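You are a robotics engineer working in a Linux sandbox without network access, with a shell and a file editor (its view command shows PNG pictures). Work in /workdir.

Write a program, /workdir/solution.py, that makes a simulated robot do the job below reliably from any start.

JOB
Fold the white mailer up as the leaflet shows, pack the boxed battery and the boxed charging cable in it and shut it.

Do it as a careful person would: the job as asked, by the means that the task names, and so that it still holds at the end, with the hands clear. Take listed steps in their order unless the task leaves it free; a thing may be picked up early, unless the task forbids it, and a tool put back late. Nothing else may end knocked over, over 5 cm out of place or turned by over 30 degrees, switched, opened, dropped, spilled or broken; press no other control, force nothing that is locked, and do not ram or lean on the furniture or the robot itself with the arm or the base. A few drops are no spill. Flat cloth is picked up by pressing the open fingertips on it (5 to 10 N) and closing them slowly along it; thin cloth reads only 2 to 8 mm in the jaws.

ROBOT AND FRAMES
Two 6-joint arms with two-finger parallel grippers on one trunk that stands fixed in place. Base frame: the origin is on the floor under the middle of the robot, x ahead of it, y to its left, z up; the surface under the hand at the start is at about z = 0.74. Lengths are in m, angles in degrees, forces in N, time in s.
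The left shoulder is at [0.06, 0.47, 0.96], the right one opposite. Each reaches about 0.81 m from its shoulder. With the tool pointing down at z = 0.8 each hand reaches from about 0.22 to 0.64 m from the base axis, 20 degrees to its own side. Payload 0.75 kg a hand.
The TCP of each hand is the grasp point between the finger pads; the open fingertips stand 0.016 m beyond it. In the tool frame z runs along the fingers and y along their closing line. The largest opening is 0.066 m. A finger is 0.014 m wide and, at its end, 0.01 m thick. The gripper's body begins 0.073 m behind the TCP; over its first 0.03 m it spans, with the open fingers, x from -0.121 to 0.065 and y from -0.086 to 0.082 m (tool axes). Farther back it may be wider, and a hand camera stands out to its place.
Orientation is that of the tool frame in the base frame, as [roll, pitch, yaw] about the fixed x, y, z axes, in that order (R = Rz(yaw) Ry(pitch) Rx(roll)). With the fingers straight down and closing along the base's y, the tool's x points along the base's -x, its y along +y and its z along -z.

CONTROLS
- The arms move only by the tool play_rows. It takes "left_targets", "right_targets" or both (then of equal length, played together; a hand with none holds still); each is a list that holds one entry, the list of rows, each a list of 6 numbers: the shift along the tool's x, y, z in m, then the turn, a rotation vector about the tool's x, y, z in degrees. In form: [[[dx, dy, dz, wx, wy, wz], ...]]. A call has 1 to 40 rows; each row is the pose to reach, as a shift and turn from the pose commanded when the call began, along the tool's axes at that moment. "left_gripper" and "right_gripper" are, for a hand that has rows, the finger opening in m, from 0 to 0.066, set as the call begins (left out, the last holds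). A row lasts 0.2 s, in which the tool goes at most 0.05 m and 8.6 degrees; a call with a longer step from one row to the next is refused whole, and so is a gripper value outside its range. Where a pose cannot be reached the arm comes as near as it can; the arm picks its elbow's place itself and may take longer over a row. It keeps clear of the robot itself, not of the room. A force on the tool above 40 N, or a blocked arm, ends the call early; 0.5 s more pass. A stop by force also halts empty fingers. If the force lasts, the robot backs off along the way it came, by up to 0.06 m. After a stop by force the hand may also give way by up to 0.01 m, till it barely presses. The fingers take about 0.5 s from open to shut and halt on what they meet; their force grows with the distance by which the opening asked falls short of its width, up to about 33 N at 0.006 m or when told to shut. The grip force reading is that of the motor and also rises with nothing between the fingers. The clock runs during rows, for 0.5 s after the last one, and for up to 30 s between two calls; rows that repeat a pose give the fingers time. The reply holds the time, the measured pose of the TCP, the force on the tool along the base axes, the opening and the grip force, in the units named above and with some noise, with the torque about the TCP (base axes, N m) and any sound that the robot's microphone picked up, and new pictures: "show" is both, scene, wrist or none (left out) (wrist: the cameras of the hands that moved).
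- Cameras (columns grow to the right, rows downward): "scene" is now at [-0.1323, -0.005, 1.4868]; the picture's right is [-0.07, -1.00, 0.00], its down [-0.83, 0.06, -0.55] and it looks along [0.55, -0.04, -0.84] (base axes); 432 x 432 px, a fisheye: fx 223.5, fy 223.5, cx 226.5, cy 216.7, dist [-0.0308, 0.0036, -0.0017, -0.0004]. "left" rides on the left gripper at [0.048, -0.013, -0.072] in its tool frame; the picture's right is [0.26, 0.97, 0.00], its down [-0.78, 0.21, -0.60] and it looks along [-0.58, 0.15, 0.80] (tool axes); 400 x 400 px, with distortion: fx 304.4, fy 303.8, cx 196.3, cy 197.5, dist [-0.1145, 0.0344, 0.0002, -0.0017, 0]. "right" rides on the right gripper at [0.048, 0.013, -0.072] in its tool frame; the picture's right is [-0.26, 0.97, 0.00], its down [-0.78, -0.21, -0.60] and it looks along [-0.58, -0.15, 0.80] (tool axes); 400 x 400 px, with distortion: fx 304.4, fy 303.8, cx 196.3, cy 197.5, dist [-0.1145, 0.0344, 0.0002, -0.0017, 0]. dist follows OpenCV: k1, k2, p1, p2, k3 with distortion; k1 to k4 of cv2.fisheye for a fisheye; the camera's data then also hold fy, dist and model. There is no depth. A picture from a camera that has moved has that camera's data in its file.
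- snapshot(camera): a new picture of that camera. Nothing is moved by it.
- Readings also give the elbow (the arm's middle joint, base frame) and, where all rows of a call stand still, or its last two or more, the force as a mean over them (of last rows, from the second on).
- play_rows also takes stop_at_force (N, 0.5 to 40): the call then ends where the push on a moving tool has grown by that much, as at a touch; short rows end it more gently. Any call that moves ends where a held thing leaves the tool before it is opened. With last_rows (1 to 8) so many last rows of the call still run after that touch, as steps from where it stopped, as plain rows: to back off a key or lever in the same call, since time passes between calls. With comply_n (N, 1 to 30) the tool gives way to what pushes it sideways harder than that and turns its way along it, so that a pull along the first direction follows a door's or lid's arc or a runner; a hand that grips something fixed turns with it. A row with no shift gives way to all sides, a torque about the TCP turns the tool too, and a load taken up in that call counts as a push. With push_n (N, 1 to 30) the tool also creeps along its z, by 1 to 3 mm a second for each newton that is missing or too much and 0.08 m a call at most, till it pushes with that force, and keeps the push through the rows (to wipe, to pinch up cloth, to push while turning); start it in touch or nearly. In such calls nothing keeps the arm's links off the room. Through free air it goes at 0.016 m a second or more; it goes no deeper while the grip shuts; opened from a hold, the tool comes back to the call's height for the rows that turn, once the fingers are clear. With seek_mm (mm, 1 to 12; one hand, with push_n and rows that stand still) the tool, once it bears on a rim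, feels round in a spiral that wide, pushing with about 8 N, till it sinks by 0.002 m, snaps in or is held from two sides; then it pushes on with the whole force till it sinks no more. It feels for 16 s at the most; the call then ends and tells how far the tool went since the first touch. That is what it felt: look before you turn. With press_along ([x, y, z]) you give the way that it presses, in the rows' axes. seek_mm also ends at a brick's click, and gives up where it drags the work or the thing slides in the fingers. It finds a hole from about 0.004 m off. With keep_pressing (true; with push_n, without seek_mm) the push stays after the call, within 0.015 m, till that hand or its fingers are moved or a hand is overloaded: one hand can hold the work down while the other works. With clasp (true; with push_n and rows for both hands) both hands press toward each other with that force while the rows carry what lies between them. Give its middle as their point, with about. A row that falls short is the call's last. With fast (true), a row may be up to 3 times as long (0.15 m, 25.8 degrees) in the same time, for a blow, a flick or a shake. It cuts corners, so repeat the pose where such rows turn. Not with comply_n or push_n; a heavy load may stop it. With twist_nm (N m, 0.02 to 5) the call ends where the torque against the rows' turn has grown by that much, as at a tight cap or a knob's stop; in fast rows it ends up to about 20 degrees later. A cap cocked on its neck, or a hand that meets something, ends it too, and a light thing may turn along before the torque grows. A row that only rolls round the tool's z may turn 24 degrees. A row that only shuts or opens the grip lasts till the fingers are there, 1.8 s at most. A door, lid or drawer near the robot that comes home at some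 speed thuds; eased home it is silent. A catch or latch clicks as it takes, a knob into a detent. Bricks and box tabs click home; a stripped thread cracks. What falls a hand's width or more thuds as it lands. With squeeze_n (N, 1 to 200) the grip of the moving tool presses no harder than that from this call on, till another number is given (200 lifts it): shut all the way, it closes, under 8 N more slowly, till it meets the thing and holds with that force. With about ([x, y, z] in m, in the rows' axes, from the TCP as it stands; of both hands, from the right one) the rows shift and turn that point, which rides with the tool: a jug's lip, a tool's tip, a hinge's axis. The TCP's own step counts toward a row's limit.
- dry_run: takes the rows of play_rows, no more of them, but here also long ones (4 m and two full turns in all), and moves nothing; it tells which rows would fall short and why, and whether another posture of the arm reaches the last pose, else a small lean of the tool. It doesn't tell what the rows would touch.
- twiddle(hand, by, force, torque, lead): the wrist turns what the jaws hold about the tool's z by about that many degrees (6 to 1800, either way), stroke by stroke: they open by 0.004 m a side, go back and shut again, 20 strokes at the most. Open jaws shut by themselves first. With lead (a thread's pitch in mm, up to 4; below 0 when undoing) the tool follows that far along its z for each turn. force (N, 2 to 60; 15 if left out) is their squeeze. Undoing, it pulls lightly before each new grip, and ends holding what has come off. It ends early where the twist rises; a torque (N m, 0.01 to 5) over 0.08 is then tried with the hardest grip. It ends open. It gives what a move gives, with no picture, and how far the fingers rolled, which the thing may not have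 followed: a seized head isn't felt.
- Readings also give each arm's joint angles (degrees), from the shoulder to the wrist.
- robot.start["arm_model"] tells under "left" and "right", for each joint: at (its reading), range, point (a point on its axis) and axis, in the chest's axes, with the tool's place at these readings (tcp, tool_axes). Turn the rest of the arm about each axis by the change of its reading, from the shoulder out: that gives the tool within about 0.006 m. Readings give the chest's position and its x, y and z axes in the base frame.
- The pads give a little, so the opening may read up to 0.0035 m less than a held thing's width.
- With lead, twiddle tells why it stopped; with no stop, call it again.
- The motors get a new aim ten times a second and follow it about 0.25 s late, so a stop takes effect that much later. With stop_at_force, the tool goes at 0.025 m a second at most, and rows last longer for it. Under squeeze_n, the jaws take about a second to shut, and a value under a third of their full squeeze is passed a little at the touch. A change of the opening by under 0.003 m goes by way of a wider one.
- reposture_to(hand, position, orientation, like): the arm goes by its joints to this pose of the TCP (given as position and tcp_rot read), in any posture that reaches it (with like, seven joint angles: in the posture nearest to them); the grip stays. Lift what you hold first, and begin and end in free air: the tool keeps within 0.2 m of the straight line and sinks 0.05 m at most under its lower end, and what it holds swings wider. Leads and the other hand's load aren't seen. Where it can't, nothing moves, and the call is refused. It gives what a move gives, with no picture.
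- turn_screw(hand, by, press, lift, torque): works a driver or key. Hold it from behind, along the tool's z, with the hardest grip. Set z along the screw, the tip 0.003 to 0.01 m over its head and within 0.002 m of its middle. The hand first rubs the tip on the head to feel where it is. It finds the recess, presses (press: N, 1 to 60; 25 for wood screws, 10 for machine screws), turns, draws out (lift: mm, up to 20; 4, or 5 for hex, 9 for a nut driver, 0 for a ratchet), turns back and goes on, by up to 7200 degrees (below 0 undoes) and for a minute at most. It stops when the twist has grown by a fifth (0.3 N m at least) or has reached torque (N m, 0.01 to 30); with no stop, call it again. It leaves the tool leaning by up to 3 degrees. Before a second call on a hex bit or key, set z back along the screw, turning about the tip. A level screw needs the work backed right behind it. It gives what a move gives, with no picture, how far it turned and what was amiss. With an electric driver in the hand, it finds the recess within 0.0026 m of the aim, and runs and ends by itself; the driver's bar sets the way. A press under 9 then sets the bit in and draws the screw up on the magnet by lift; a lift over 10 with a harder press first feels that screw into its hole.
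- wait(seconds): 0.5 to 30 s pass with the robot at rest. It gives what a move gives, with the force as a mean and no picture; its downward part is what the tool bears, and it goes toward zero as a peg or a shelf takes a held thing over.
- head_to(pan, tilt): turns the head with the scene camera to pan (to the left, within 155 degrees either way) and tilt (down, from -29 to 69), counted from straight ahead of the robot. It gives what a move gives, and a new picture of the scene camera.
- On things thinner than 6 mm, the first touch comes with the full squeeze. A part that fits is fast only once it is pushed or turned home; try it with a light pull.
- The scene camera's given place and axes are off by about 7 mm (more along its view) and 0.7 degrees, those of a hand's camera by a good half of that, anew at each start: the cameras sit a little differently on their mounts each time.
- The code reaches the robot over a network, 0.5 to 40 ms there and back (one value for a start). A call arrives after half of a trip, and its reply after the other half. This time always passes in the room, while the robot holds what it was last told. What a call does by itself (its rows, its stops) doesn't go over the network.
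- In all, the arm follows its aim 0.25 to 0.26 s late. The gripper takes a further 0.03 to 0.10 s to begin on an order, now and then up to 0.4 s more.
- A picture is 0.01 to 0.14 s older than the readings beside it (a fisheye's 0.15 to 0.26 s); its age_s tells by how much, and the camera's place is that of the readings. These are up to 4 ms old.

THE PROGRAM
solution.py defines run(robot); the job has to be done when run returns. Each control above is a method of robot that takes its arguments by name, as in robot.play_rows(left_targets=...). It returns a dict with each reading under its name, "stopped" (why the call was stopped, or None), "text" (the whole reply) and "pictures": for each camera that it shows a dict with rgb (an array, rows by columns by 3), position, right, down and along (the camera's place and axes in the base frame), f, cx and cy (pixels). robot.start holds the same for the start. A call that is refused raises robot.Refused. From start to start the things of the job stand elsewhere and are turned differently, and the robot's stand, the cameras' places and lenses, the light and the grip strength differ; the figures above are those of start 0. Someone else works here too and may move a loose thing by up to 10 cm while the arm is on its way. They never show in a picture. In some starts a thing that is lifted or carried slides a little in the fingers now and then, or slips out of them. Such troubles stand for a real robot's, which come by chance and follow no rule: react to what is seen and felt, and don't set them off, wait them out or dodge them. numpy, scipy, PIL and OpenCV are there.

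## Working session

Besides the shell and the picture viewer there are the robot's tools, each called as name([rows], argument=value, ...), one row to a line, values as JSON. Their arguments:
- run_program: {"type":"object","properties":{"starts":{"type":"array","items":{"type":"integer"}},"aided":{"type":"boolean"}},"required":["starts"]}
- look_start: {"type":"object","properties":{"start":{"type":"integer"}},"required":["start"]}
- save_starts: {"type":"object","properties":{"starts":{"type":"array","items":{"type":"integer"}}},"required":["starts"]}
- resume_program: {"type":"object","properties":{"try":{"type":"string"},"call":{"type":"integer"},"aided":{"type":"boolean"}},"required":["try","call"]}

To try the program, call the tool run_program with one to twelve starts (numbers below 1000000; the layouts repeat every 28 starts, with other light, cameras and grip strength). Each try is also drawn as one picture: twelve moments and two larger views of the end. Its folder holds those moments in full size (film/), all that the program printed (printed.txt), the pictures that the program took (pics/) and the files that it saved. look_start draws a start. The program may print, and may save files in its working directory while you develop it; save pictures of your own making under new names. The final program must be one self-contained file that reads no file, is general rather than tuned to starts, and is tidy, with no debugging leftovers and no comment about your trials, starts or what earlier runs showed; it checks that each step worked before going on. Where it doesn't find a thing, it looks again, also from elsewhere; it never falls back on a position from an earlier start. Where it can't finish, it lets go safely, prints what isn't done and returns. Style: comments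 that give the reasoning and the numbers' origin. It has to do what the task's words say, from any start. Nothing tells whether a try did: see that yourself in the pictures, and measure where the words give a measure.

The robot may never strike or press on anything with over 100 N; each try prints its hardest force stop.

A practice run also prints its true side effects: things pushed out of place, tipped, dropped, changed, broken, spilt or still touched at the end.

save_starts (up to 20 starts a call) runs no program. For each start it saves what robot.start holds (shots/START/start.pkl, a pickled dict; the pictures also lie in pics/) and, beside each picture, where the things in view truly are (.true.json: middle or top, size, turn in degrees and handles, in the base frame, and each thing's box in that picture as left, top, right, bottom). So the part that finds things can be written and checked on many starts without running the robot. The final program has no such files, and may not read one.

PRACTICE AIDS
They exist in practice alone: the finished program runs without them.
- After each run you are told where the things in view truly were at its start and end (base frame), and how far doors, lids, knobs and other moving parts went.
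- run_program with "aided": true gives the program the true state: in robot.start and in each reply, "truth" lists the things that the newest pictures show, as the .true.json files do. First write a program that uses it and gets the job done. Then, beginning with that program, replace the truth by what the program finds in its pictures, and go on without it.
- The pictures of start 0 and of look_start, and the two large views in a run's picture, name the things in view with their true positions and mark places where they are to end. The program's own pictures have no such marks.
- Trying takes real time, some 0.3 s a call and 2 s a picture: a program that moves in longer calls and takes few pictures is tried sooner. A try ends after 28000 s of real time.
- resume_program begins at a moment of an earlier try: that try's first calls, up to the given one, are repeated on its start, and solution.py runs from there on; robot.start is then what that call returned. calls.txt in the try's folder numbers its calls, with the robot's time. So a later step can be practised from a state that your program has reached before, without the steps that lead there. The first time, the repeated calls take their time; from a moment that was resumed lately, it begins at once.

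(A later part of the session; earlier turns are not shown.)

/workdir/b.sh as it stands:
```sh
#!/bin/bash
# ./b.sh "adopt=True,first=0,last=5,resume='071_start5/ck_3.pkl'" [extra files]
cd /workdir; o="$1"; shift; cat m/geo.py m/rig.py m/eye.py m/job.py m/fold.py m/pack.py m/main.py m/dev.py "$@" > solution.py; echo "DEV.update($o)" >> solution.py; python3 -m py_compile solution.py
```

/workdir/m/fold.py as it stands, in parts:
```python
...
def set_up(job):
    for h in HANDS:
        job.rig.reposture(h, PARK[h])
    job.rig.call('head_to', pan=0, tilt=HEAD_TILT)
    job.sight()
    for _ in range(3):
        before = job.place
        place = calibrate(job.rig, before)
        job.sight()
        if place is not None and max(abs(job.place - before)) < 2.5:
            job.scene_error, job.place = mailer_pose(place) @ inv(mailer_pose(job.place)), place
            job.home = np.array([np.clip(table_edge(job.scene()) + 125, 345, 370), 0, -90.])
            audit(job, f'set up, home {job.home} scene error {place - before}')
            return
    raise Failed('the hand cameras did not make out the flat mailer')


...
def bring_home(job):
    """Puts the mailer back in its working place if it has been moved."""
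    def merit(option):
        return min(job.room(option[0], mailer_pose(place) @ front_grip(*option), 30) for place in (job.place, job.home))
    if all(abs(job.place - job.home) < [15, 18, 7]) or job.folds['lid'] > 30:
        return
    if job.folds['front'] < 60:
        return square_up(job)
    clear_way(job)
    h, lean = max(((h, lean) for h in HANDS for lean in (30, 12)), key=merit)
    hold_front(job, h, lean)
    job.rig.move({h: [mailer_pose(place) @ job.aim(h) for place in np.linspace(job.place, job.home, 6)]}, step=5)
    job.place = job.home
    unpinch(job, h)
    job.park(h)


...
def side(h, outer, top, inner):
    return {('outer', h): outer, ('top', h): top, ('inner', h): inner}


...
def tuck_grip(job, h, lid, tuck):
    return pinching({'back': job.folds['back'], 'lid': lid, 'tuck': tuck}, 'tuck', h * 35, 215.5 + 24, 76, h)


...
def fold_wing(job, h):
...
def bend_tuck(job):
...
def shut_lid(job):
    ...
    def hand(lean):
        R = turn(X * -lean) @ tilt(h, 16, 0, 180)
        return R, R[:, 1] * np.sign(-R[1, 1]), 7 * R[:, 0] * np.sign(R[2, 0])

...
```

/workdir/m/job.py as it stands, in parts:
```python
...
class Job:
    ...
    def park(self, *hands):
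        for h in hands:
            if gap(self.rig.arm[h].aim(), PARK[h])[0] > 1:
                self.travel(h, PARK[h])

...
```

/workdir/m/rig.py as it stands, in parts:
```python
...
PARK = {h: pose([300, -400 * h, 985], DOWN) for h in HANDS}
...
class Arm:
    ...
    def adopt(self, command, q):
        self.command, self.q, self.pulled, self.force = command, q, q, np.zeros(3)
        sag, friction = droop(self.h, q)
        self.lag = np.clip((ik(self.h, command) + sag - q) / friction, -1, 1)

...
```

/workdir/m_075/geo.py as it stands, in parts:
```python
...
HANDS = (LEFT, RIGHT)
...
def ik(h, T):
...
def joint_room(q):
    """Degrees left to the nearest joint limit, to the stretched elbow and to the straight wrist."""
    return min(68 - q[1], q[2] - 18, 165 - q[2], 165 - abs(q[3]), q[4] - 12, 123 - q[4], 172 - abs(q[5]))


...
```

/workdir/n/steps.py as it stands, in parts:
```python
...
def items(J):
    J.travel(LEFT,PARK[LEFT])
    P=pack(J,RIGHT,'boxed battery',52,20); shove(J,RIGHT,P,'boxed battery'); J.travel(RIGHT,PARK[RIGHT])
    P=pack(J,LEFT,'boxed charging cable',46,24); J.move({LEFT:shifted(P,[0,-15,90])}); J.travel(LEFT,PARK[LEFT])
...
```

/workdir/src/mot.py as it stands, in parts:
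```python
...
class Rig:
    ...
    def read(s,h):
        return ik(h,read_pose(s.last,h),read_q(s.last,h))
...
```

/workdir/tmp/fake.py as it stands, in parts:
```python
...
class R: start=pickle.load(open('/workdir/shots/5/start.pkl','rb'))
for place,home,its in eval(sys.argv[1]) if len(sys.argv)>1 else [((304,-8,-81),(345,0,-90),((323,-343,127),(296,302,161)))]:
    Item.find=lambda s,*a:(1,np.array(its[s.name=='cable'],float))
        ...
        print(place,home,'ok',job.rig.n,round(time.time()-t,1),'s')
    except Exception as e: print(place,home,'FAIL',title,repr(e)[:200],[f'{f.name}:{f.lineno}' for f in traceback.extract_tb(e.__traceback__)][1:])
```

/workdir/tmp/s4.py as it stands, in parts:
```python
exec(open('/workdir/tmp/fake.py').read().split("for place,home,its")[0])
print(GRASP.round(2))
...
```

```bash
cd /workdir; export OMP_NUM_THREADS=1; sed -i "s/h \* 35, 215.5 + 24, 76, h)/h * 35, 215.5 + 24, 71, h)/" m/fold.py; ./b.sh ""; cat > tmp/s5.py <<'E'
exec(open('/workdir/tmp/fake.py').read().split("for place,home,its")[0])
for place in ((330,18,-83),(330,-18,-97),(330,18,-97),(330,-18,-83),(377,-18,-97),(377,18,-83),(377,18,-97),(377,-18,-83),(377,10,-86),(372,18,-83)):
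    job=Job(R); job.home=np.array((355,0,-90.)); job.place=np.array(place,float); job.folds.update({'front':89,'back':86,**side(1,90,90,90),**side(-1,90,90,90),**{(n+' ear',h):90 for n in('front','back') for h in HANDS}})
    for h in HANDS: job.rig.arm[h].q=ik(h,PARK[h]); job.rig.arm[h].adopt(PARK[h],ik(h,PARK[h]))
    rooms={h:99 for h in HANDS}; ch=check_hands
    def check_hands(rig,paths,grip):
        for h,p in paths.items(): rooms[h]=round(min(rooms[h],*(joint_room(q) for q,_ in p)),1)
    try: fold_wing(job,1); fold_wing(job,-1); bend_tuck(job); shut_lid(job); job.park(*HANDS); print(place,'ok',rooms)
    except Exception as e: print(place,'FAIL',repr(e)[:200],[f'{f.name}:{f.lineno}' for f in traceback.extract_tb(e.__traceback__)][1:])
    check_hands=ch
E
python3 tmp/s5.py; grep -h "set up" runs/07[56]*/out.txt | cut -c1-80
```

```text
(330, 18, -83) ok {-1: np.float64(9.4), 1: np.float64(14.3)}
(330, -18, -97) ok {-1: np.float64(10.9), 1: np.float64(9.4)}
(330, 18, -97) ok {-1: np.float64(14.0), 1: np.float64(9.5)}
(330, -18, -83) ok {-1: np.float64(9.5), 1: np.float64(11.0)}
(377, -18, -97) ok {-1: np.float64(2.2), 1: np.float64(18.1)}
unreachable [ 52.3  60.1  11.3   4.3  90.3 -45.4] [447.7  58.7 953.3]
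(377, 18, -83) FAIL Failed('the right hand cannot reach a pose') ['shut_lid:1369', 'approach:879', 'travel:842', 'joints:293']
unreachable [ 52.3  59.7  11.3  -0.2  90.2 -32.2] [455.5  40.3 953.3]
(377, 18, -97) FAIL Failed('the right hand cannot reach a pose') ['shut_lid:1369', 'approach:879', 'travel:842', 'joints:293']
(377, -18, -83) ok {-1: np.float64(14.7), 1: np.float64(7.9)}
unreachable [ 51.8  59.8  11.3   3.5  90.4 -43. ] [449.8  46.9 953.3]
(377, 10, -86) FAIL Failed('the right hand cannot reach a pose') ['shut_lid:1369', 'approach:879', 'travel:842', 'joints:293']
unreachable [ 52.7  60.   11.3   4.2  90.3 -45. ] [442.7  58.7 953.3]
(372, 18, -83) FAIL Failed('the right hand cannot reach a pose') ['shut_lid:1369', 'approach:879', 'travel:842', 'joints:293']
T 23 set up, home [345.   0. -90.] scene error [-17.   -6.4   0.5] off None 
T 21 set up, home [345.   0. -90.] scene error [-14.7  -1.8   0.8] off [ 0.   0.
T 23 set up, home [361.   0. -90.] scene error [14.8 -6.1  0.2] off [ 0.   0.  -
T 21 set up, home [357.   0. -90.] scene error [-9.6  4.  -1.5] off [0.  0.  0.6
T 90 set up, home [345.   0. -90.] scene error [ -9.3 -21.1  -0.1] off [ 9.4 21.
T 23 set up, home [349.   0. -90.] scene error [-2.8  2.2  0.2] off [ 0.   0.  -
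T 21 set up, home [359.   0. -90.] scene error [ 6.4  4.  -0.3] off None 
T 21 set up, home [345.   0. -90.] scene error [-8.3  4.1  0.5] off None 
T 21 set up, home [349.   0. -90.] scene error [ -0.2 -10.7  -0. ] off [0.  0.  
T 22 set up, home [347.   0. -90.] scene error [-9.4 -5.6  1.5] off [ 0.   0.  -
T 21 set up, home [345.   0. -90.] scene error [-11.6 -10.1   0.9] off [0.  0.  
T 23 set up, home [345.   0. -90.] scene error [ -7.3 -13.7  -0.6] off [0.  0.  
T 21 set up, home [361.   0. -90.] scene error [-1.5  0.1  1.4] off [ 0.   0.  -
T 21 set up, home [355.   0. -90.] scene error [ 0.5 -8.4 -0.2] off [ 0.   0.  -
T 21 set up, home [347.   0. -90.] scene error [-12.2 -14.5  -0.2] off [0.  0.  
T 21 set up, home [345.   0. -90.] scene error [-10.9 -18.6  -0.3] off [ 0.   0.
T 21 set up, home [345.   0. -90.] scene error [-18.  -12.4   0.3] off [0.  0.  
T 21 set up, home [357.   0. -90.] scene error [-6. -4.  1.] off [ 0.   0.  -0.3
T 24 set up, home [345.   0. -90.] scene error [-13.5  -8.9   0.5] off [ 0.   0.
T 22 set up, home [345.   0. -90.] scene error [14.7  8.7 -0.4] off [0.  0.  0.5
T 21 set up, home [361.   0. -90.] scene error [14.4  4.8 -0.6] off [0.  0.  0.4
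T 21 set up, home [345.   0. -90.] scene error [-4.4  2.5 -0.2] off [0.  0.  0.6
T 27 set up, home [345.   0. -90.] scene error [-0.9 -5.9  0.6] off [ 0.   0.  -
```

```bash
cd /workdir; export OMP_NUM_THREADS=1; sed -i "s/turn(X \* -lean) @ tilt(h, 16, 0, 180)/turn(X * -lean) @ tilt(h, 20, 0, 180)/; s/table_edge(job.scene()) + 125, 345, 370/table_edge(job.scene()) + 125, 345, 362/; s/< \[15, 18, 7\]/< [13, 16, 7]/" m/fold.py; ./b.sh ""; sed -i 's/377/375/g; s/,18,/,16,/g; s/,-18,/,-16,/g; s/330/332/g' tmp/s5.py; python3 tmp/s5.py; python3 tmp/fake.py "[((304,-8,-81),(345,0,-90),((323,-343,127),(296,302,161))),((380,40,-110),(362,0,-90),((423,-343,27),(396,302,61)))]"
```

```text
(332, 16, -83) ok {-1: np.float64(9.8), 1: np.float64(14.0)}
(332, -16, -97) ok {-1: np.float64(10.8), 1: np.float64(9.8)}
(332, 16, -97) ok {-1: np.float64(13.5), 1: np.float64(9.9)}
(332, -16, -83) ok {-1: np.float64(9.9), 1: np.float64(11.1)}
(375, -16, -97) ok {-1: np.float64(2.9), 1: np.float64(17.8)}
unreachable [ 51.3  60.1  11.3   7.5  87.6 -46.4] [445.7  56.5 953.8]
(375, 16, -83) FAIL Failed('the right hand cannot reach a pose') ['shut_lid:1369', 'approach:879', 'travel:842', 'joints:293']
(375, 16, -97) ok {-1: np.float64(6.4), 1: np.float64(16.4)}
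(375, -16, -83) ok {-1: np.float64(15.1), 1: np.float64(8.2)}
(375, 10, -86) ok {-1: np.float64(15.0), 1: np.float64(9.9)}
unreachable [ 51.5  57.1  17.1   7.5  84.7 -46.5] [442.7  56.5 953.8]
(372, 16, -83) FAIL Failed('the right hand cannot reach a pose') ['shut_lid:1369', 'approach:879', 'travel:842', 'joints:293']
sight battery 1 [ 323. -343.  127.]
width battery 1
sight cable 1 [296. 302. 161.]
width cable 1
HANDS 284 17
(304, -8, -81) (345, 0, -90) ok 296 28.4 s
sight battery 1 [ 423. -343.   27.]
width battery 1
sight cable 1 [396. 302.  61.]
width cable 1
HANDS 284 17
(380, 40, -110) (362, 0, -90) ok 296 27.8 s
```

```bash
cd /workdir; export OMP_NUM_THREADS=1; python3 - <<'E'
s=open('m/fold.py').read()
s=s.replace("if all(abs(job.place - job.home) < [13, 16, 7]) or job.folds['lid'] > 30:","if np.linalg.norm((job.place - job.home) / [15, 20, 9]) < 1 or job.folds['lid'] > 30:")
open('m/fold.py','w').write(s)
E
grep -n "15, 20, 9" m/fold.py; ./b.sh ""
```

```text
200:    if np.linalg.norm((job.place - job.home) / [15, 20, 9]) < 1 or job.folds['lid'] > 30:
```

run_program(starts=[42,43,46,63,67,30,31,32,33,37,38,44], aided=true)

```text
start 42: the program ran to its end; ended at 1058 s after 524 calls; force stops 0; side effects: none; picture: runs/077_start42/film.png
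truly, at the start (base frame, m): white mailer middle [0.33, -0.02, 0.741], turned -94.0 degrees; boxed battery middle [0.405, -0.374, 0.748], turned -169.0 degrees; white mailer inside top [0.334, -0.021, 0.742], turned -94.0 degrees; boxed charging cable middle [0.379, 0.264, 0.749], turned -90.0 degrees; white mailer right inner wall middle [0.316, -0.202, 0.741], turned to 0.0 degrees (shut 90.0, open 0.0); white mailer right wall top middle [0.318, -0.171, 0.741], turned to 0.0 degrees (shut 90.0, open 0.0); white mailer right outer wall middle [0.32, -0.14, 0.741], turned to -0.0 degrees (shut 90.0, open 0.0); white mailer right back ear middle [0.402, -0.138, 0.741], turned to 0.0 degrees (shut 90.0, open 0.0); white mailer left front ear middle [0.257, 0.097, 0.741], turned to -0.0 degrees (shut 90.0, open 0.0); white mailer left outer wall middle [0.339, 0.099, 0.741], turned to -0.0 degrees (shut 90.0, open 0.0); white mailer left wall top middle [0.341, 0.13, 0.741], turned to 0.0 degrees (shut 90.0, open 0.0); white mailer right lid wing middle [0.486, -0.137, 0.741], turned to 0.0 degrees (shut 90.0, open 0.0); white mailer right front ear middle [0.24, -0.126, 0.741], turned to -0.0 degrees (shut 90.0, open 0.0); white mailer left inner wall middle [0.344, 0.161, 0.741], turned to 0.0 degrees (shut 90.0, open 0.0); white mailer front wall middle [0.248, -0.014, 0.741], turned to 0.0 degrees (shut 90.0, open 0.0); white mailer back wall middle [0.412, -0.027, 0.741], turned to -0.0 degrees (shut 90.0, open 0.0)
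truly, at the end (base frame, m): replacement screen middle [0.305, -0.533, 0.754], turned -90.0 degrees; folded blue t-shirt middle [0.405, 0.546, 0.769], turned -89.0 degrees; folded blue t-shirt middle [0.411, 0.538, 0.749], turned -91.0 degrees; pressure plate middle [0.465, -0.533, 0.757], turned -90.0 degrees; purple phone middle [0.305, -0.625, 0.757], turned -90.0 degrees; phone board middle [0.385, -0.625, 0.746], turned -90.0 degrees; foam pad middle [0.465, -0.625, 0.755], turned -90.0 degrees; white mailer left outer wall middle [0.346, 0.089, 0.77], turned to 89.5 degrees (shut 90.0, open 0.0); white mailer left lid wing middle [0.35, 0.079, 0.776], turned to 93.8 degrees (shut 90.0, open 0.0); white mailer left back ear middle [0.378, 0.087, 0.77], turned to 89.4 degrees (shut 90.0, open 0.0); bed pad middle [0.305, -0.717, 0.755], turned -90.0 degrees; end stop middle [0.43, -0.719, 0.76], turned -90.0 degrees; end stop middle [0.498, -0.719, 0.76], turned -90.0 degrees
truly, parts that move: white mailer right inner wall turns from 90 (shut) to 0 (open) degrees: 0 at the start, 0 to 105.3 on the way, 89.8 at the end; white mailer right wall top turns from 90 (shut) to 0 (open) degrees: 0 at the start, -1 to 103.2 on the way, 89.6 at the end; white mailer right outer wall turns from 90 (shut) to 0 (open) degrees: -0 at the start, -3.3 to 90.5 on the way, 89.5 at the end; white mailer right back ear turns from 90 (shut) to 0 (open) degrees: 0 at the start, -21.1 to 152.9 on the way, 89.4 at the end; white mailer left front ear turns from 90 (shut) to 0 (open) degrees: -0 at the start, -22.8 to 151.5 on the way, 89.5 at the end; white mailer left outer wall turns from 90 (shut) to 0 (open) degrees: -0 at the start, -0.1 to 90.5 on the way, 89.5 at the end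; white mailer left wall top turns from 90 (shut) to 0 (open) degrees: 0 at the start, -0.1 to 102.3 on the way, 89 at the end; white mailer right lid wing turns from 90 (shut) to 0 (open) degrees: 0 at the start, 0 to 160.4 on the way, 93.9 at the end

start 43: the program ran to its end; ended at 1006 s after 497 calls; force stops 0; side effects: none; picture: runs/077_start43/film.png
truly, at the start (base frame, m): white mailer middle [0.346, -0.071, 0.741], turned -78.0 degrees; boxed battery middle [0.334, -0.367, 0.748], turned 120.0 degrees; white mailer inside top [0.349, -0.07, 0.742], turned -78.0 degrees; boxed charging cable middle [0.355, 0.241, 0.749], turned 125.0 degrees; white mailer right wall top middle [0.376, -0.219, 0.741], turned to 0.0 degrees (shut 90.0, open 0.0); white mailer right inner wall middle [0.383, -0.249, 0.741], turned to 0.0 degrees (shut 90.0, open 0.0); white mailer right outer wall middle [0.37, -0.188, 0.741], turned to -0.0 degrees (shut 90.0, open 0.0); white mailer right back ear middle [0.447, -0.164, 0.741], turned to 0.0 degrees (shut 90.0, open 0.0); white mailer left inner wall middle [0.308, 0.107, 0.741], turned to 0.0 degrees (shut 90.0, open 0.0); white mailer left wall top middle [0.315, 0.077, 0.741], turned to 0.0 degrees (shut 90.0, open 0.0); white mailer left outer wall middle [0.321, 0.047, 0.741], turned to -0.0 degrees (shut 90.0, open 0.0); white mailer right front ear middle [0.289, -0.197, 0.741], turned to -0.0 degrees (shut 90.0, open 0.0); white mailer left back ear middle [0.402, 0.055, 0.741], turned to 0.0 degrees (shut 90.0, open 0.0); white mailer left front ear middle [0.244, 0.022, 0.741], turned to -0.0 degrees (shut 90.0, open 0.0); white mailer right lid wing middle [0.529, -0.139,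 0.741], turned to 0.0 degrees (shut 90.0, open 0.0); white mailer back wall middle [0.426, -0.054, 0.741], turned to -0.0 degrees (shut 90.0, open 0.0)
truly, at the end (base frame, m): replacement screen middle [0.355, -0.533, 0.754], turned -90.0 degrees; folded blue t-shirt middle [0.455, 0.546, 0.769], turned -89.0 degrees; folded blue t-shirt middle [0.461, 0.538, 0.749], turned -91.0 degrees; purple phone middle [0.355, -0.625, 0.757], turned -90.0 degrees; pressure plate middle [0.515, -0.533, 0.757], turned -90.0 degrees; phone board middle [0.435, -0.625, 0.746], turned -90.0 degrees; white mailer left wall top middle [0.341, 0.075, 0.799], turned to 89.1 degrees (shut 90.0, open 0.0); white mailer left outer wall middle [0.341, 0.077, 0.77], turned to 89.5 degrees (shut 90.0, open 0.0); foam pad middle [0.515, -0.625, 0.755], turned -90.0 degrees; bed pad middle [0.355, -0.717, 0.755], turned -90.0 degrees; white mailer left lid wing middle [0.346, 0.068, 0.777], turned to 92.8 degrees (shut 90.0, open 0.0); white mailer left back ear middle [0.373, 0.077, 0.77], turned to 89.4 degrees (shut 90.0, open 0.0); end stop middle [0.48, -0.719, 0.76], turned -90.0 degrees; white mailer lid middle [0.352, -0.014, 0.799], turned to 93.9 degrees (shut 90.0, open 0.0)
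truly, parts that move: white mailer right wall top turns from 90 (shut) to 0 (open) degrees: 0 at the start, -0.5 to 103.2 on the way, 88.6 at the end; white mailer right inner wall turns from 90 (shut) to 0 (open) degrees: 0 at the start, 0 to 108.4 on the way, 90.9 at the end; white mailer right outer wall turns from 90 (shut) to 0 (open) degrees: -0 at the start, -3.4 to 90.5 on the way, 89.5 at the end; white mailer right back ear turns from 90 (shut) to 0 (open) degrees: 0 at the start, -19.5 to 148.8 on the way, 89.4 at the end; white mailer left inner wall turns from 90 (shut) to 0 (open) degrees: 0 at the start, 0 to 108.6 on the way, 90.1 at the end; white mailer left wall top turns from 90 (shut) to 0 (open) degrees: 0 at the start, -0.1 to 103.1 on the way, 89.1 at the end; white mailer left outer wall turns from 90 (shut) to 0 (open) degrees: -0 at the start, -0.1 to 90.6 on the way, 89.5 at the end; white mailer right front ear turns from 90 (shut) to 0 (open) degrees: -0 at the start, -25.1 to 146.3 on the way, 89.5 at the end

start 46: the program ran to its end; ended at 1033 s after 491 calls; force stops 0; side effects: none; picture: runs/077_start46/film.png
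truly, at the start (base frame, m): white mailer middle [0.34, -0.035, 0.741], turned -99.0 degrees; boxed battery middle [0.527, -0.253, 0.748], turned -64.0 degrees; white mailer inside top [0.344, -0.036, 0.742], turned -99.0 degrees; boxed charging cable middle [0.428, 0.258, 0.749], turned 62.0 degrees; white mailer right outer wall middle [0.322, -0.154, 0.741], turned to -0.0 degrees (shut 90.0, open 0.0); white mailer right wall top middle [0.317, -0.185, 0.741], turned to 0.0 degrees (shut 90.0, open 0.0); white mailer left wall top middle [0.363, 0.115, 0.741], turned to 0.0 degrees (shut 90.0, open 0.0); white mailer left outer wall middle [0.358, 0.084, 0.741], turned to -0.0 degrees (shut 90.0, open 0.0); white mailer left inner wall middle [0.368, 0.145, 0.741], turned to 0.0 degrees (shut 90.0, open 0.0); white mailer right back ear middle [0.403, -0.158, 0.741], turned to 0.0 degrees (shut 90.0, open 0.0); white mailer left front ear middle [0.277, 0.088, 0.741], turned to -0.0 degrees (shut 90.0, open 0.0); white mailer right front ear middle [0.243, -0.133, 0.741], turned to -0.0 degrees (shut 90.0, open 0.0); white mailer right inner wall middle [0.312, -0.215, 0.741], turned to 0.0 degrees (shut 90.0, open 0.0); white mailer left back ear middle [0.437, 0.063, 0.741], turned to 0.0 degrees (shut 90.0, open 0.0); white mailer back wall middle [0.422, -0.048, 0.741], turned to -0.0 degrees (shut 90.0, open 0.0); white mailer front wall middle [0.259, -0.023, 0.741], turned to 0.0 degrees (shut 90.0, open 0.0)
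truly, at the end (base frame, m): replacement screen middle [0.305, -0.483, 0.754], turned -90.0 degrees; purple phone middle [0.305, -0.575, 0.757], turned -90.0 degrees; pressure plate middle [0.465, -0.483, 0.757], turned -90.0 degrees; phone board middle [0.385, -0.575, 0.746], turned -90.0 degrees; folded blue t-shirt middle [0.405, 0.596, 0.769], turned -89.0 degrees; folded blue t-shirt middle [0.411, 0.588, 0.749], turned -91.0 degrees; foam pad middle [0.465, -0.575, 0.755], turned -90.0 degrees; bed pad middle [0.305, -0.667, 0.755], turned -90.0 degrees; end stop middle [0.43, -0.669, 0.76], turned -90.0 degrees; white mailer right inner wall middle [0.361, -0.101, 0.771], turned to 90.3 degrees (shut 90.0, open 0.0); white mailer left wall top middle [0.313, 0.067, 0.799], turned to 88.5 degrees (shut 90.0, open 0.0); white mailer left back ear middle [0.345, 0.076, 0.771], turned to 89.4 degrees (shut 90.0, open 0.0); white mailer left outer wall middle [0.312, 0.069, 0.77], turned to 89.5 degrees (shut 90.0, open 0.0); white mailer left lid wing middle [0.322, 0.062, 0.775], turned to 93.3 degrees (shut 90.0, open 0.0); end stop middle [0.498, -0.669, 0.76], turned -90.0 degrees; white mailer front wall middle [0.283, -0.034, 0.769], turned to 83.7 degrees (shut 90.0, open 0.0)
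truly, parts that move: white mailer right outer wall turns from 90 (shut) to 0 (open) degrees: -0 at the start, -3.1 to 90.5 on the way, 89.5 at the end; white mailer right wall top turns from 90 (shut) to 0 (open) degrees: 0 at the start, -1 to 103.4 on the way, 89 at the end; white mailer left wall top turns from 90 (shut) to 0 (open) degrees: 0 at the start, -0.2 to 103.2 on the way, 88.5 at the end; white mailer left outer wall turns from 90 (shut) to 0 (open) degrees: -0 at the start, -0 to 90.5 on the way, 89.5 at the end; white mailer left inner wall turns from 90 (shut) to 0 (open) degrees: 0 at the start, 0 to 108.4 on the way, 90.8 at the end; white mailer right back ear turns from 90 (shut) to 0 (open) degrees: 0 at the start, -23.4 to 150.6 on the way, 89.4 at the end; white mailer left front ear turns from 90 (shut) to 0 (open) degrees: -0 at the start, -22.7 to 150 on the way, 89.4 at the end; white mailer right front ear turns from 90 (shut) to 0 (open) degrees: -0 at the start, -22.7 to 149.4 on the way, 89.4 at the end

start 63: the program ran to its end; ended at 1015 s after 507 calls; force stops 0; side effects: none; picture: runs/077_start63/film.png
truly, at the start (base frame, m): white mailer middle [0.349, -0.092, 0.741], turned -108.0 degrees; boxed battery middle [0.298, -0.35, 0.748], turned 45.0 degrees; white mailer inside top [0.353, -0.094, 0.742], turned -108.0 degrees; boxed charging cable middle [0.504, 0.246, 0.749], turned 80.0 degrees; white mailer left front ear middle [0.308, 0.039, 0.741], turned to -0.0 degrees (shut 90.0, open 0.0); white mailer left inner wall middle [0.406, 0.081, 0.741], turned to 0.0 degrees (shut 90.0, open 0.0); white mailer left wall top middle [0.397, 0.051, 0.741], turned to 0.0 degrees (shut 90.0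, open 0.0); white mailer left outer wall middle [0.387, 0.022, 0.741], turned to -0.0 degrees (shut 90.0, open 0.0); white mailer right lid wing middle [0.474, -0.243, 0.741], turned to 0.0 degrees (shut 90.0, open 0.0); white mailer left back ear middle [0.461, -0.012, 0.741], turned to 0.0 degrees (shut 90.0, open 0.0); white mailer right back ear middle [0.391, -0.224, 0.741], turned to 0.0 degrees (shut 90.0, open 0.0); white mailer front wall middle [0.271, -0.067, 0.741], turned to 0.0 degrees (shut 90.0, open 0.0); white mailer right inner wall middle [0.292, -0.265, 0.741], turned to 0.0 degrees (shut 90.0, open 0.0); white mailer right outer wall middle [0.312, -0.206, 0.741], turned to -0.0 degrees (shut 90.0, open 0.0); white mailer back wall middle [0.428, -0.118, 0.741], turned to -0.0 degrees (shut 90.0, open 0.0); white mailer lid middle [0.505, -0.144, 0.741], turned to -0.0 degrees (shut 90.0, open 0.0)
truly, at the end (base frame, m): replacement screen middle [0.305, -0.533, 0.754], turned -90.0 degrees; folded blue t-shirt middle [0.405, 0.546, 0.769], turned -89.0 degrees; folded blue t-shirt middle [0.411, 0.538, 0.749], turned -91.0 degrees; pressure plate middle [0.465, -0.533, 0.757], turned -90.0 degrees; purple phone middle [0.305, -0.625, 0.757], turned -90.0 degrees; phone board middle [0.385, -0.625, 0.746], turned -90.0 degrees; foam pad middle [0.465, -0.625, 0.755], turned -90.0 degrees; bed pad middle [0.305, -0.717, 0.755], turned -90.0 degrees; white mailer left outer wall middle [0.327, 0.078, 0.77], turned to 89.5 degrees (shut 90.0, open 0.0); white mailer left lid wing middle [0.33, 0.067, 0.777], turned to 95.9 degrees (shut 90.0, open 0.0); white mailer left back ear middle [0.358, 0.076, 0.77], turned to 89.4 degrees (shut 90.0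, open 0.0); end stop middle [0.43, -0.719, 0.76], turned -90.0 degrees; end stop middle [0.498, -0.719, 0.76], turned -90.0 degrees; white mailer lid middle [0.331, -0.013, 0.799], turned to 93.2 degrees (shut 90.0, open 0.0)
truly, parts that move: white mailer left front ear turns from 90 (shut) to 0 (open) degrees: -0 at the start, -22.1 to 148.5 on the way, 89.5 at the end; white mailer left inner wall turns from 90 (shut) to 0 (open) degrees: 0 at the start, 0 to 108.7 on the way, 89.8 at the end; white mailer left wall top turns from 90 (shut) to 0 (open) degrees: 0 at the start, -0.1 to 103.3 on the way, 89.5 at the end; white mailer left outer wall turns from 90 (shut) to 0 (open) degrees: -0 at the start, -0 to 90.5 on the way, 89.5 at the end; white mailer right lid wing turns from 90 (shut) to 0 (open) degrees: 0 at the start, 0 to 159.1 on the way, 93.1 at the end; white mailer left back ear turns from 90 (shut) to 0 (open) degrees: 0 at the start, -72.3 to 147.9 on the way, 89.4 at the end; white mailer right back ear turns from 90 (shut) to 0 (open) degrees: 0 at the start, -19.8 to 146.3 on the way, 89.4 at the end; white mailer front wall turns from 90 (shut) to 0 (open) degrees: 0 at the start, 0 to 147.3 on the way, 88.9 at the end

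start 67: the program ran to its end; ended at 1028 s after 509 calls; force stops 0; side effects: none; picture: runs/077_start67/film.png
truly, at the start (base frame, m): white mailer middle [0.356, 0.086, 0.741], turned -102.0 degrees; boxed battery middle [0.336, -0.231, 0.748], turned -92.0 degrees; white mailer inside top [0.36, 0.085, 0.742], turned -102.0 degrees; boxed charging cable middle [0.383, 0.418, 0.749], turned -177.0 degrees; white mailer left inner wall middle [0.392, 0.264, 0.741], turned to 0.0 degrees (shut 90.0, open 0.0); white mailer left wall top middle [0.386, 0.234, 0.741], turned to 0.0 degrees (shut 90.0, open 0.0); white mailer left outer wall middle [0.38, 0.204, 0.741], turned to -0.0 degrees (shut 90.0, open 0.0); white mailer left back ear middle [0.458, 0.179, 0.741], turned to 0.0 degrees (shut 90.0, open 0.0); white mailer left lid wing middle [0.539, 0.155, 0.741], turned to 0.0 degrees (shut 90.0, open 0.0); white mailer left front ear middle [0.299, 0.212, 0.741], turned to -0.0 degrees (shut 90.0, open 0.0); white mailer right wall top middle [0.326, -0.062, 0.741], turned to 0.0 degrees (shut 90.0, open 0.0); white mailer right outer wall middle [0.332, -0.031, 0.741], turned to -0.0 degrees (shut 90.0, open 0.0); white mailer right front ear middle [0.254, -0.007, 0.741], turned to -0.0 degrees (shut 90.0, open 0.0); white mailer back wall middle [0.437, 0.07, 0.741], turned to -0.0 degrees (shut 90.0, open 0.0); white mailer right inner wall middle [0.319, -0.092, 0.741], turned to 0.0 degrees (shut 90.0, open 0.0); mailer leaflet middle [0.765, 0.232, 0.873], turned -82.0 degrees
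truly, at the end (base frame, m): replacement screen middle [0.355, -0.383, 0.754], turned -90.0 degrees; purple phone middle [0.355, -0.475, 0.757], turned -90.0 degrees; phone board middle [0.435, -0.475, 0.746], turned -90.0 degrees; bed pad middle [0.355, -0.567, 0.755], turned -90.0 degrees; pressure plate middle [0.515, -0.383, 0.757], turned -90.0 degrees; foam pad middle [0.515, -0.475, 0.755], turned -90.0 degrees; end stop middle [0.48, -0.569, 0.76], turned -90.0 degrees; white mailer left wall top middle [0.347, 0.091, 0.799], turned to 90.3 degrees (shut 90.0, open 0.0); end stop middle [0.548, -0.569, 0.76], turned -90.0 degrees; white mailer left outer wall middle [0.347, 0.093, 0.77], turned to 89.5 degrees (shut 90.0, open 0.0); white mailer left lid wing middle [0.351, 0.083, 0.777], turned to 94.9 degrees (shut 90.0, open 0.0); white mailer left back ear middle [0.379, 0.091, 0.77], turned to 89.4 degrees (shut 90.0, open 0.0); folded blue t-shirt middle [0.455, 0.696, 0.769], turned -89.0 degrees; folded blue t-shirt middle [0.461, 0.688, 0.749], turned -91.0 degrees
truly, parts that move: white mailer left inner wall turns from 90 (shut) to 0 (open) degrees: 0 at the start, 0 to 105.3 on the way, 89 at the end; white mailer left wall top turns from 90 (shut) to 0 (open) degrees: 0 at the start, -0.4 to 103.4 on the way, 90.3 at the end; white mailer left outer wall turns from 90 (shut) to 0 (open) degrees: -0 at the start, -0.4 to 90.5 on the way, 89.5 at the end; white mailer left back ear turns from 90 (shut) to 0 (open) degrees: 0 at the start, -72.2 to 148.4 on the way, 89.4 at the end; white mailer left lid wing turns from 90 (shut) to 0 (open) degrees: 0 at the start, 0 to 162.2 on the way, 94.9 at the end; white mailer left front ear turns from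 90 (shut) to 0 (open) degrees: -0 at the start, -27 to 145.3 on the way, 89.5 at the end; white mailer right wall top turns from 90 (shut) to 0 (open) degrees: 0 at the start, -1 to 103 on the way, 89.8 at the end; white mailer right outer wall turns from 90 (shut) to 0 (open) degrees: -0 at the start, -3.2 to 90.5 on the way, 89.5 at the end

start 30: the program ran to its end; ended at 1010 s after 501 calls; force stops 0; side effects: none; picture: runs/077_start30/film.png
truly, at the start (base frame, m): white mailer middle [0.365, 0.01, 0.741], turned -100.0 degrees; boxed battery middle [0.45, -0.31, 0.748], turned -30.0 degrees; white mailer inside top [0.369, 0.009, 0.742], turned -100.0 degrees; boxed charging cable middle [0.344, 0.289, 0.749], turned 66.0 degrees; white mailer left wall top middle [0.391, 0.159, 0.741], turned to 0.0 degrees (shut 90.0, open 0.0); white mailer left inner wall middle [0.396, 0.189, 0.741], turned to 0.0 degrees (shut 90.0, open 0.0); white mailer left outer wall middle [0.385, 0.128, 0.741], turned to -0.0 degrees (shut 90.0, open 0.0); white mailer left front ear middle [0.304, 0.134, 0.741], turned to -0.0 degrees (shut 90.0, open 0.0); white mailer left back ear middle [0.464, 0.107, 0.741], turned to 0.0 degrees (shut 90.0, open 0.0); white mailer right wall top middle [0.34, -0.139, 0.741], turned to 0.0 degrees (shut 90.0, open 0.0); white mailer right inner wall middle [0.335, -0.17, 0.741], turned to 0.0 degrees (shut 90.0, open 0.0); white mailer right outer wall middle [0.345, -0.108, 0.741], turned to -0.0 degrees (shut 90.0, open 0.0); white mailer right front ear middle [0.267, -0.087, 0.741], turned to -0.0 degrees (shut 90.0, open 0.0); white mailer front wall middle [0.284, 0.024, 0.741], turned to 0.0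 degrees (shut 90.0, open 0.0); white mailer right back ear middle [0.427, -0.114, 0.741], turned to 0.0 degrees (shut 90.0, open 0.0); white mailer back wall middle [0.447, -0.004, 0.741], turned to -0.0 degrees (shut 90.0, open 0.0)
truly, at the end (base frame, m): replacement screen middle [0.355, -0.483, 0.754], turned -90.0 degrees; purple phone middle [0.355, -0.575, 0.757], turned -90.0 degrees; phone board middle [0.435, -0.575, 0.746], turned -90.0 degrees; pressure plate middle [0.515, -0.483, 0.757], turned -90.0 degrees; folded blue t-shirt middle [0.455, 0.596, 0.769], turned -89.0 degrees; folded blue t-shirt middle [0.461, 0.588, 0.749], turned -91.0 degrees; bed pad middle [0.355, -0.667, 0.755], turned -90.0 degrees; foam pad middle [0.515, -0.575, 0.755], turned -90.0 degrees; white mailer left outer wall middle [0.347, 0.093, 0.77], turned to 89.5 degrees (shut 90.0, open 0.0); white mailer left lid wing middle [0.35, 0.082, 0.778], turned to 97.4 degrees (shut 90.0, open 0.0); white mailer left back ear middle [0.379, 0.091, 0.77], turned to 89.4 degrees (shut 90.0, open 0.0); end stop middle [0.48, -0.669, 0.76], turned -90.0 degrees; end stop middle [0.548, -0.669, 0.76], turned -90.0 degrees
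truly, parts that move: white mailer left wall top turns from 90 (shut) to 0 (open) degrees: 0 at the start, -0.1 to 103.1 on the way, 88.8 at the end; white mailer left inner wall turns from 90 (shut) to 0 (open) degrees: 0 at the start, 0 to 108.5 on the way, 90.5 at the end; white mailer left outer wall turns from 90 (shut) to 0 (open) degrees: -0 at the start, -0 to 90.6 on the way, 89.5 at the end; white mailer left front ear turns from 90 (shut) to 0 (open) degrees: -0 at the start, -25 to 151.6 on the way, 89.5 at the end; white mailer left back ear turns from 90 (shut) to 0 (open) degrees: 0 at the start, -72.7 to 147.9 on the way, 89.4 at the end; white mailer right wall top turns from 90 (shut) to 0 (open) degrees: 0 at the start, -1.2 to 103.2 on the way, 88.7 at the end; white mailer right inner wall turns from 90 (shut) to 0 (open) degrees: 0 at the start, 0 to 108.7 on the way, 90.7 at the end; white mailer right outer wall turns from 90 (shut) to 0 (open) degrees: -0 at the start, -3.7 to 90.5 on the way, 89.5 at the end

start 31: the program ran to its end; ended at 1012 s after 501 calls; force stops 0; side effects: none; picture: runs/077_start31/film.png
truly, at the start (base frame, m): white mailer middle [0.351, -0.007, 0.741], turned -56.0 degrees; boxed battery middle [0.363, -0.34, 0.748], turned 131.0 degrees; white mailer inside top [0.354, -0.004, 0.742], turned -56.0 degrees; boxed charging cable middle [0.379, 0.253, 0.749], turned 56.0 degrees; white mailer right front ear middle [0.346, -0.144, 0.741], turned to -0.0 degrees (shut 90.0, open 0.0); white mailer right wall top middle [0.435, -0.132, 0.741], turned to 0.0 degrees (shut 90.0, open 0.0); white mailer right outer wall middle [0.417, -0.106, 0.741], turned to -0.0 degrees (shut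 90.0, open 0.0); white mailer right inner wall middle [0.452, -0.158, 0.741], turned to 0.0 degrees (shut 90.0, open 0.0); white mailer right back ear middle [0.48, -0.055, 0.741], turned to 0.0 degrees (shut 90.0, open 0.0); white mailer front wall middle [0.283, -0.052, 0.741], turned to 0.0 degrees (shut 90.0, open 0.0); white mailer back wall middle [0.42, 0.039, 0.741], turned to -0.0 degrees (shut 90.0, open 0.0); white mailer right lid wing middle [0.546, -0.001, 0.741], turned to 0.0 degrees (shut 90.0, open 0.0); white mailer left wall top middle [0.267, 0.119, 0.741], turned to 0.0 degrees (shut 90.0, open 0.0); white mailer left outer wall middle [0.284, 0.093, 0.741], turned to -0.0 degrees (shut 90.0, open 0.0); white mailer left inner wall middle [0.25, 0.145, 0.741], turned to 0.0 degrees (shut 90.0, open 0.0); white mailer left front ear middle [0.222, 0.042, 0.741], turned to -0.0 degrees (shut 90.0, open 0.0)
truly, at the end (base frame, m): replacement screen middle [0.305, -0.533, 0.754], turned -90.0 degrees; folded blue t-shirt middle [0.405, 0.546, 0.769], turned -89.0 degrees; folded blue t-shirt middle [0.411, 0.538, 0.749], turned -91.0 degrees; pressure plate middle [0.465, -0.533, 0.757], turned -90.0 degrees; purple phone middle [0.305, -0.625, 0.757], turned -90.0 degrees; phone board middle [0.385, -0.625, 0.746], turned -90.0 degrees; foam pad middle [0.465, -0.625, 0.755], turned -90.0 degrees; white mailer left outer wall middle [0.329, 0.083, 0.77], turned to 89.5 degrees (shut 90.0, open 0.0); white mailer left lid wing middle [0.333, 0.074, 0.777], turned to 91.9 degrees (shut 90.0, open 0.0); white mailer left back ear middle [0.361, 0.082, 0.77], turned to 89.4 degrees (shut 90.0, open 0.0); bed pad middle [0.305, -0.717, 0.755],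 turned -90.0 degrees; end stop middle [0.43, -0.719, 0.76], turned -90.0 degrees; white mailer lid middle [0.339, -0.008, 0.799], turned to 93.9 degrees (shut 90.0, open 0.0); end stop middle [0.498, -0.719, 0.76], turned -90.0 degrees
truly, parts that move: white mailer right front ear turns from 90 (shut) to 0 (open) degrees: -0 at the start, -24.7 to 147.8 on the way, 89.5 at the end; white mailer right wall top turns from 90 (shut) to 0 (open) degrees: 0 at the start, -1.1 to 102.7 on the way, 90.9 at the end; white mailer right outer wall turns from 90 (shut) to 0 (open) degrees: -0 at the start, -3.8 to 90.5 on the way, 89.5 at the end; white mailer right inner wall turns from 90 (shut) to 0 (open) degrees: 0 at the start, 0 to 105.4 on the way, 88.3 at the end; white mailer right back ear turns from 90 (shut) to 0 (open) degrees: 0 at the start, -19 to 150.2 on the way, 89.4 at the end; white mailer front wall turns from 90 (shut) to 0 (open) degrees: 0 at the start, 0 to 148.2 on the way, 89.1 at the end; white mailer back wall turns from 90 (shut) to 0 (open) degrees: -0 at the start, -0.1 to 101.6 on the way, 85.9 at the end; white mailer right lid wing turns from 90 (shut) to 0 (open) degrees: 0 at the start, 0 to 165.2 on the way, 96.7 at the end

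start 32: the program ran to its end; ended at 964 s after 466 calls; force stops 0; side effects: none; picture: runs/077_start32/film.png
truly, at the start (base frame, m): white mailer middle [0.288, 0.027, 0.741], turned -111.0 degrees; boxed battery middle [0.321, -0.375, 0.748], turned -117.0 degrees; white mailer inside top [0.292, 0.026, 0.742], turned -111.0 degrees; boxed charging cable middle [0.51, 0.336, 0.749], turned -18.0 degrees; white mailer left outer wall middle [0.332, 0.139, 0.741], turned to -0.0 degrees (shut 90.0, open 0.0); white mailer left wall top middle [0.343, 0.168, 0.741], turned to 0.0 degrees (shut 90.0, open 0.0); white mailer left inner wall middle [0.355, 0.196, 0.741], turned to 0.0 degrees (shut 90.0, open 0.0); white mailer left back ear middle [0.404, 0.101, 0.741], turned to 0.0 degrees (shut 90.0, open 0.0); white mailer left front ear middle [0.254, 0.161, 0.741], turned to -0.0 degrees (shut 90.0, open 0.0); white mailer right back ear middle [0.322, -0.107, 0.741], turned to 0.0 degrees (shut 90.0, open 0.0); white mailer right lid wing middle [0.404, -0.13, 0.741], turned to 0.0 degrees (shut 90.0, open 0.0); white mailer back wall middle [0.365, -0.003, 0.741], turned to -0.0 degrees (shut 90.0, open 0.0); white mailer front wall middle [0.211, 0.057, 0.741], turned to 0.0 degrees (shut 90.0, open 0.0); white mailer right outer wall middle [0.244, -0.085, 0.741], turned to -0.0 degrees (shut 90.0, open 0.0); white mailer right inner wall middle [0.221, -0.142, 0.741], turned to 0.0 degrees (shut 90.0, open 0.0); white mailer left lid wing middle [0.48, 0.063, 0.741], turned to 0.0 degrees (shut 90.0, open 0.0)
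truly, at the end (base frame, m): replacement screen middle [0.305, -0.483, 0.754], turned -90.0 degrees; purple phone middle [0.305, -0.575, 0.757], turned -90.0 degrees; pressure plate middle [0.465, -0.483, 0.757], turned -90.0 degrees; folded blue t-shirt middle [0.405, 0.596, 0.769], turned -89.0 degrees; phone board middle [0.385, -0.575, 0.746], turned -90.0 degrees; folded blue t-shirt middle [0.411, 0.588, 0.749], turned -91.0 degrees; foam pad middle [0.465, -0.575, 0.755], turned -90.0 degrees; bed pad middle [0.305, -0.667, 0.755], turned -90.0 degrees; end stop middle [0.43, -0.669, 0.76], turned -90.0 degrees; white mailer left outer wall middle [0.343, 0.09, 0.77], turned to 89.5 degrees (shut 90.0, open 0.0); white mailer left back ear middle [0.375, 0.088, 0.77], turned to 89.4 degrees (shut 90.0, open 0.0); end stop middle [0.498, -0.669, 0.76], turned -90.0 degrees; white mailer lid middle [0.35, -0.001, 0.799], turned to 93.5 degrees (shut 90.0, open 0.0)
truly, parts that move: white mailer left outer wall turns from 90 (shut) to 0 (open) degrees: -0 at the start, -0 to 90.5 on the way, 89.5 at the end; white mailer left wall top turns from 90 (shut) to 0 (open) degrees: 0 at the start, 0 to 103.4 on the way, 88.3 at the end; white mailer left inner wall turns from 90 (shut) to 0 (open) degrees: 0 at the start, 0 to 108.9 on the way, 90.9 at the end; white mailer left back ear turns from 90 (shut) to 0 (open) degrees: 0 at the start, -71.5 to 147.5 on the way, 89.4 at the end; white mailer left front ear turns from 90 (shut) to 0 (open) degrees: -0 at the start, -27.7 to 148.7 on the way, 89.5 at the end; white mailer right back ear turns from 90 (shut) to 0 (open) degrees: 0 at the start, -23.3 to 151.6 on the way, 89.4 at the end; white mailer right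 lid wing turns from 90 (shut) to 0 (open) degrees: 0 at the start, 0 to 160.4 on the way, 93.9 at the end; white mailer back wall turns from 90 (shut) to 0 (open) degrees: -0 at the start, -0.1 to 102.6 on the way, 86.4 at the end

start 33: the program ran to its end; ended at 1049 s after 517 calls; force stops 0; side effects: none; picture: runs/077_start33/film.png
truly, at the start (base frame, m): white mailer middle [0.304, -0.008, 0.741], turned -81.0 degrees; boxed battery middle [0.323, -0.343, 0.748], turned 127.0 degrees; white mailer inside top [0.308, -0.008, 0.742], turned -81.0 degrees; boxed charging cable middle [0.296, 0.302, 0.749], turned 161.0 degrees; white mailer right outer wall middle [0.321, -0.127, 0.741], turned to -0.0 degrees (shut 90.0, open 0.0); white mailer right wall top middle [0.326, -0.158, 0.741], turned to 0.0 degrees (shut 90.0, open 0.0); white mailer right inner wall middle [0.331, -0.188, 0.741], turned to 0.0 degrees (shut 90.0, open 0.0); white mailer right back ear middle [0.4, -0.107, 0.741], turned to 0.0 degrees (shut 90.0, open 0.0); white mailer right front ear middle [0.24, -0.131, 0.741], turned to -0.0 degrees (shut 90.0, open 0.0); white mailer left back ear middle [0.367, 0.114, 0.741], turned to 0.0 degrees (shut 90.0, open 0.0); white mailer left outer wall middle [0.286, 0.111, 0.741], turned to -0.0 degrees (shut 90.0, open 0.0); white mailer left wall top middle [0.281, 0.141, 0.741], turned to 0.0 degrees (shut 90.0, open 0.0); white mailer back wall middle [0.385, 0.004, 0.741], turned to -0.0 degrees (shut 90.0, open 0.0); white mailer left inner wall middle [0.277, 0.172, 0.741], turned to 0.0 degrees (shut 90.0, open 0.0); white mailer front wall middle [0.222, -0.02, 0.741], turned to 0.0 degrees (shut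 90.0, open 0.0); white mailer right lid wing middle [0.483, -0.087, 0.741], turned to 0.0 degrees (shut 90.0, open 0.0)
truly, at the end (base frame, m): replacement screen middle [0.305, -0.533, 0.754], turned -90.0 degrees; folded blue t-shirt middle [0.405, 0.546, 0.769], turned -89.0 degrees; folded blue t-shirt middle [0.411, 0.538, 0.749], turned -91.0 degrees; pressure plate middle [0.465, -0.533, 0.757], turned -90.0 degrees; purple phone middle [0.305, -0.625, 0.757], turned -90.0 degrees; phone board middle [0.385, -0.625, 0.746], turned -90.0 degrees; foam pad middle [0.465, -0.625, 0.755], turned -90.0 degrees; bed pad middle [0.305, -0.717, 0.755], turned -90.0 degrees; end stop middle [0.43, -0.719, 0.76], turned -90.0 degrees; end stop middle [0.498, -0.719, 0.76], turned -90.0 degrees
truly, parts that move: white mailer right outer wall turns from 90 (shut) to 0 (open) degrees: -0 at the start, -3.2 to 90.6 on the way, 89.5 at the end; white mailer right wall top turns from 90 (shut) to 0 (open) degrees: 0 at the start, -0.7 to 102.6 on the way, 84.4 at the end; white mailer right inner wall turns from 90 (shut) to 0 (open) degrees: 0 at the start, 0 to 108.7 on the way, 94.9 at the end; white mailer right back ear turns from 90 (shut) to 0 (open) degrees: 0 at the start, -19.2 to 145.1 on the way, 89.4 at the end; white mailer right front ear turns from 90 (shut) to 0 (open) degrees: -0 at the start, -27.7 to 151.1 on the way, 89.8 at the end; white mailer left back ear turns from 90 (shut) to 0 (open) degrees: 0 at the start, -72.6 to 145.9 on the way, 89.7 at the end; white mailer left outer wall turns from 90 (shut) to 0 (open) degrees: -0 at the start, -0.3 to 90.5 on the way, 89.5 at the end; white mailer left wall top turns from 90 (shut) to 0 (open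) degrees: 0 at the start, -0.2 to 102.6 on the way, 84.4 at the end
Trying to shut the lid: the mailer has been moved.

start 37: the program ran to its end; ended at 1018 s after 502 calls; force stops 0; side effects: none; picture: runs/077_start37/film.png
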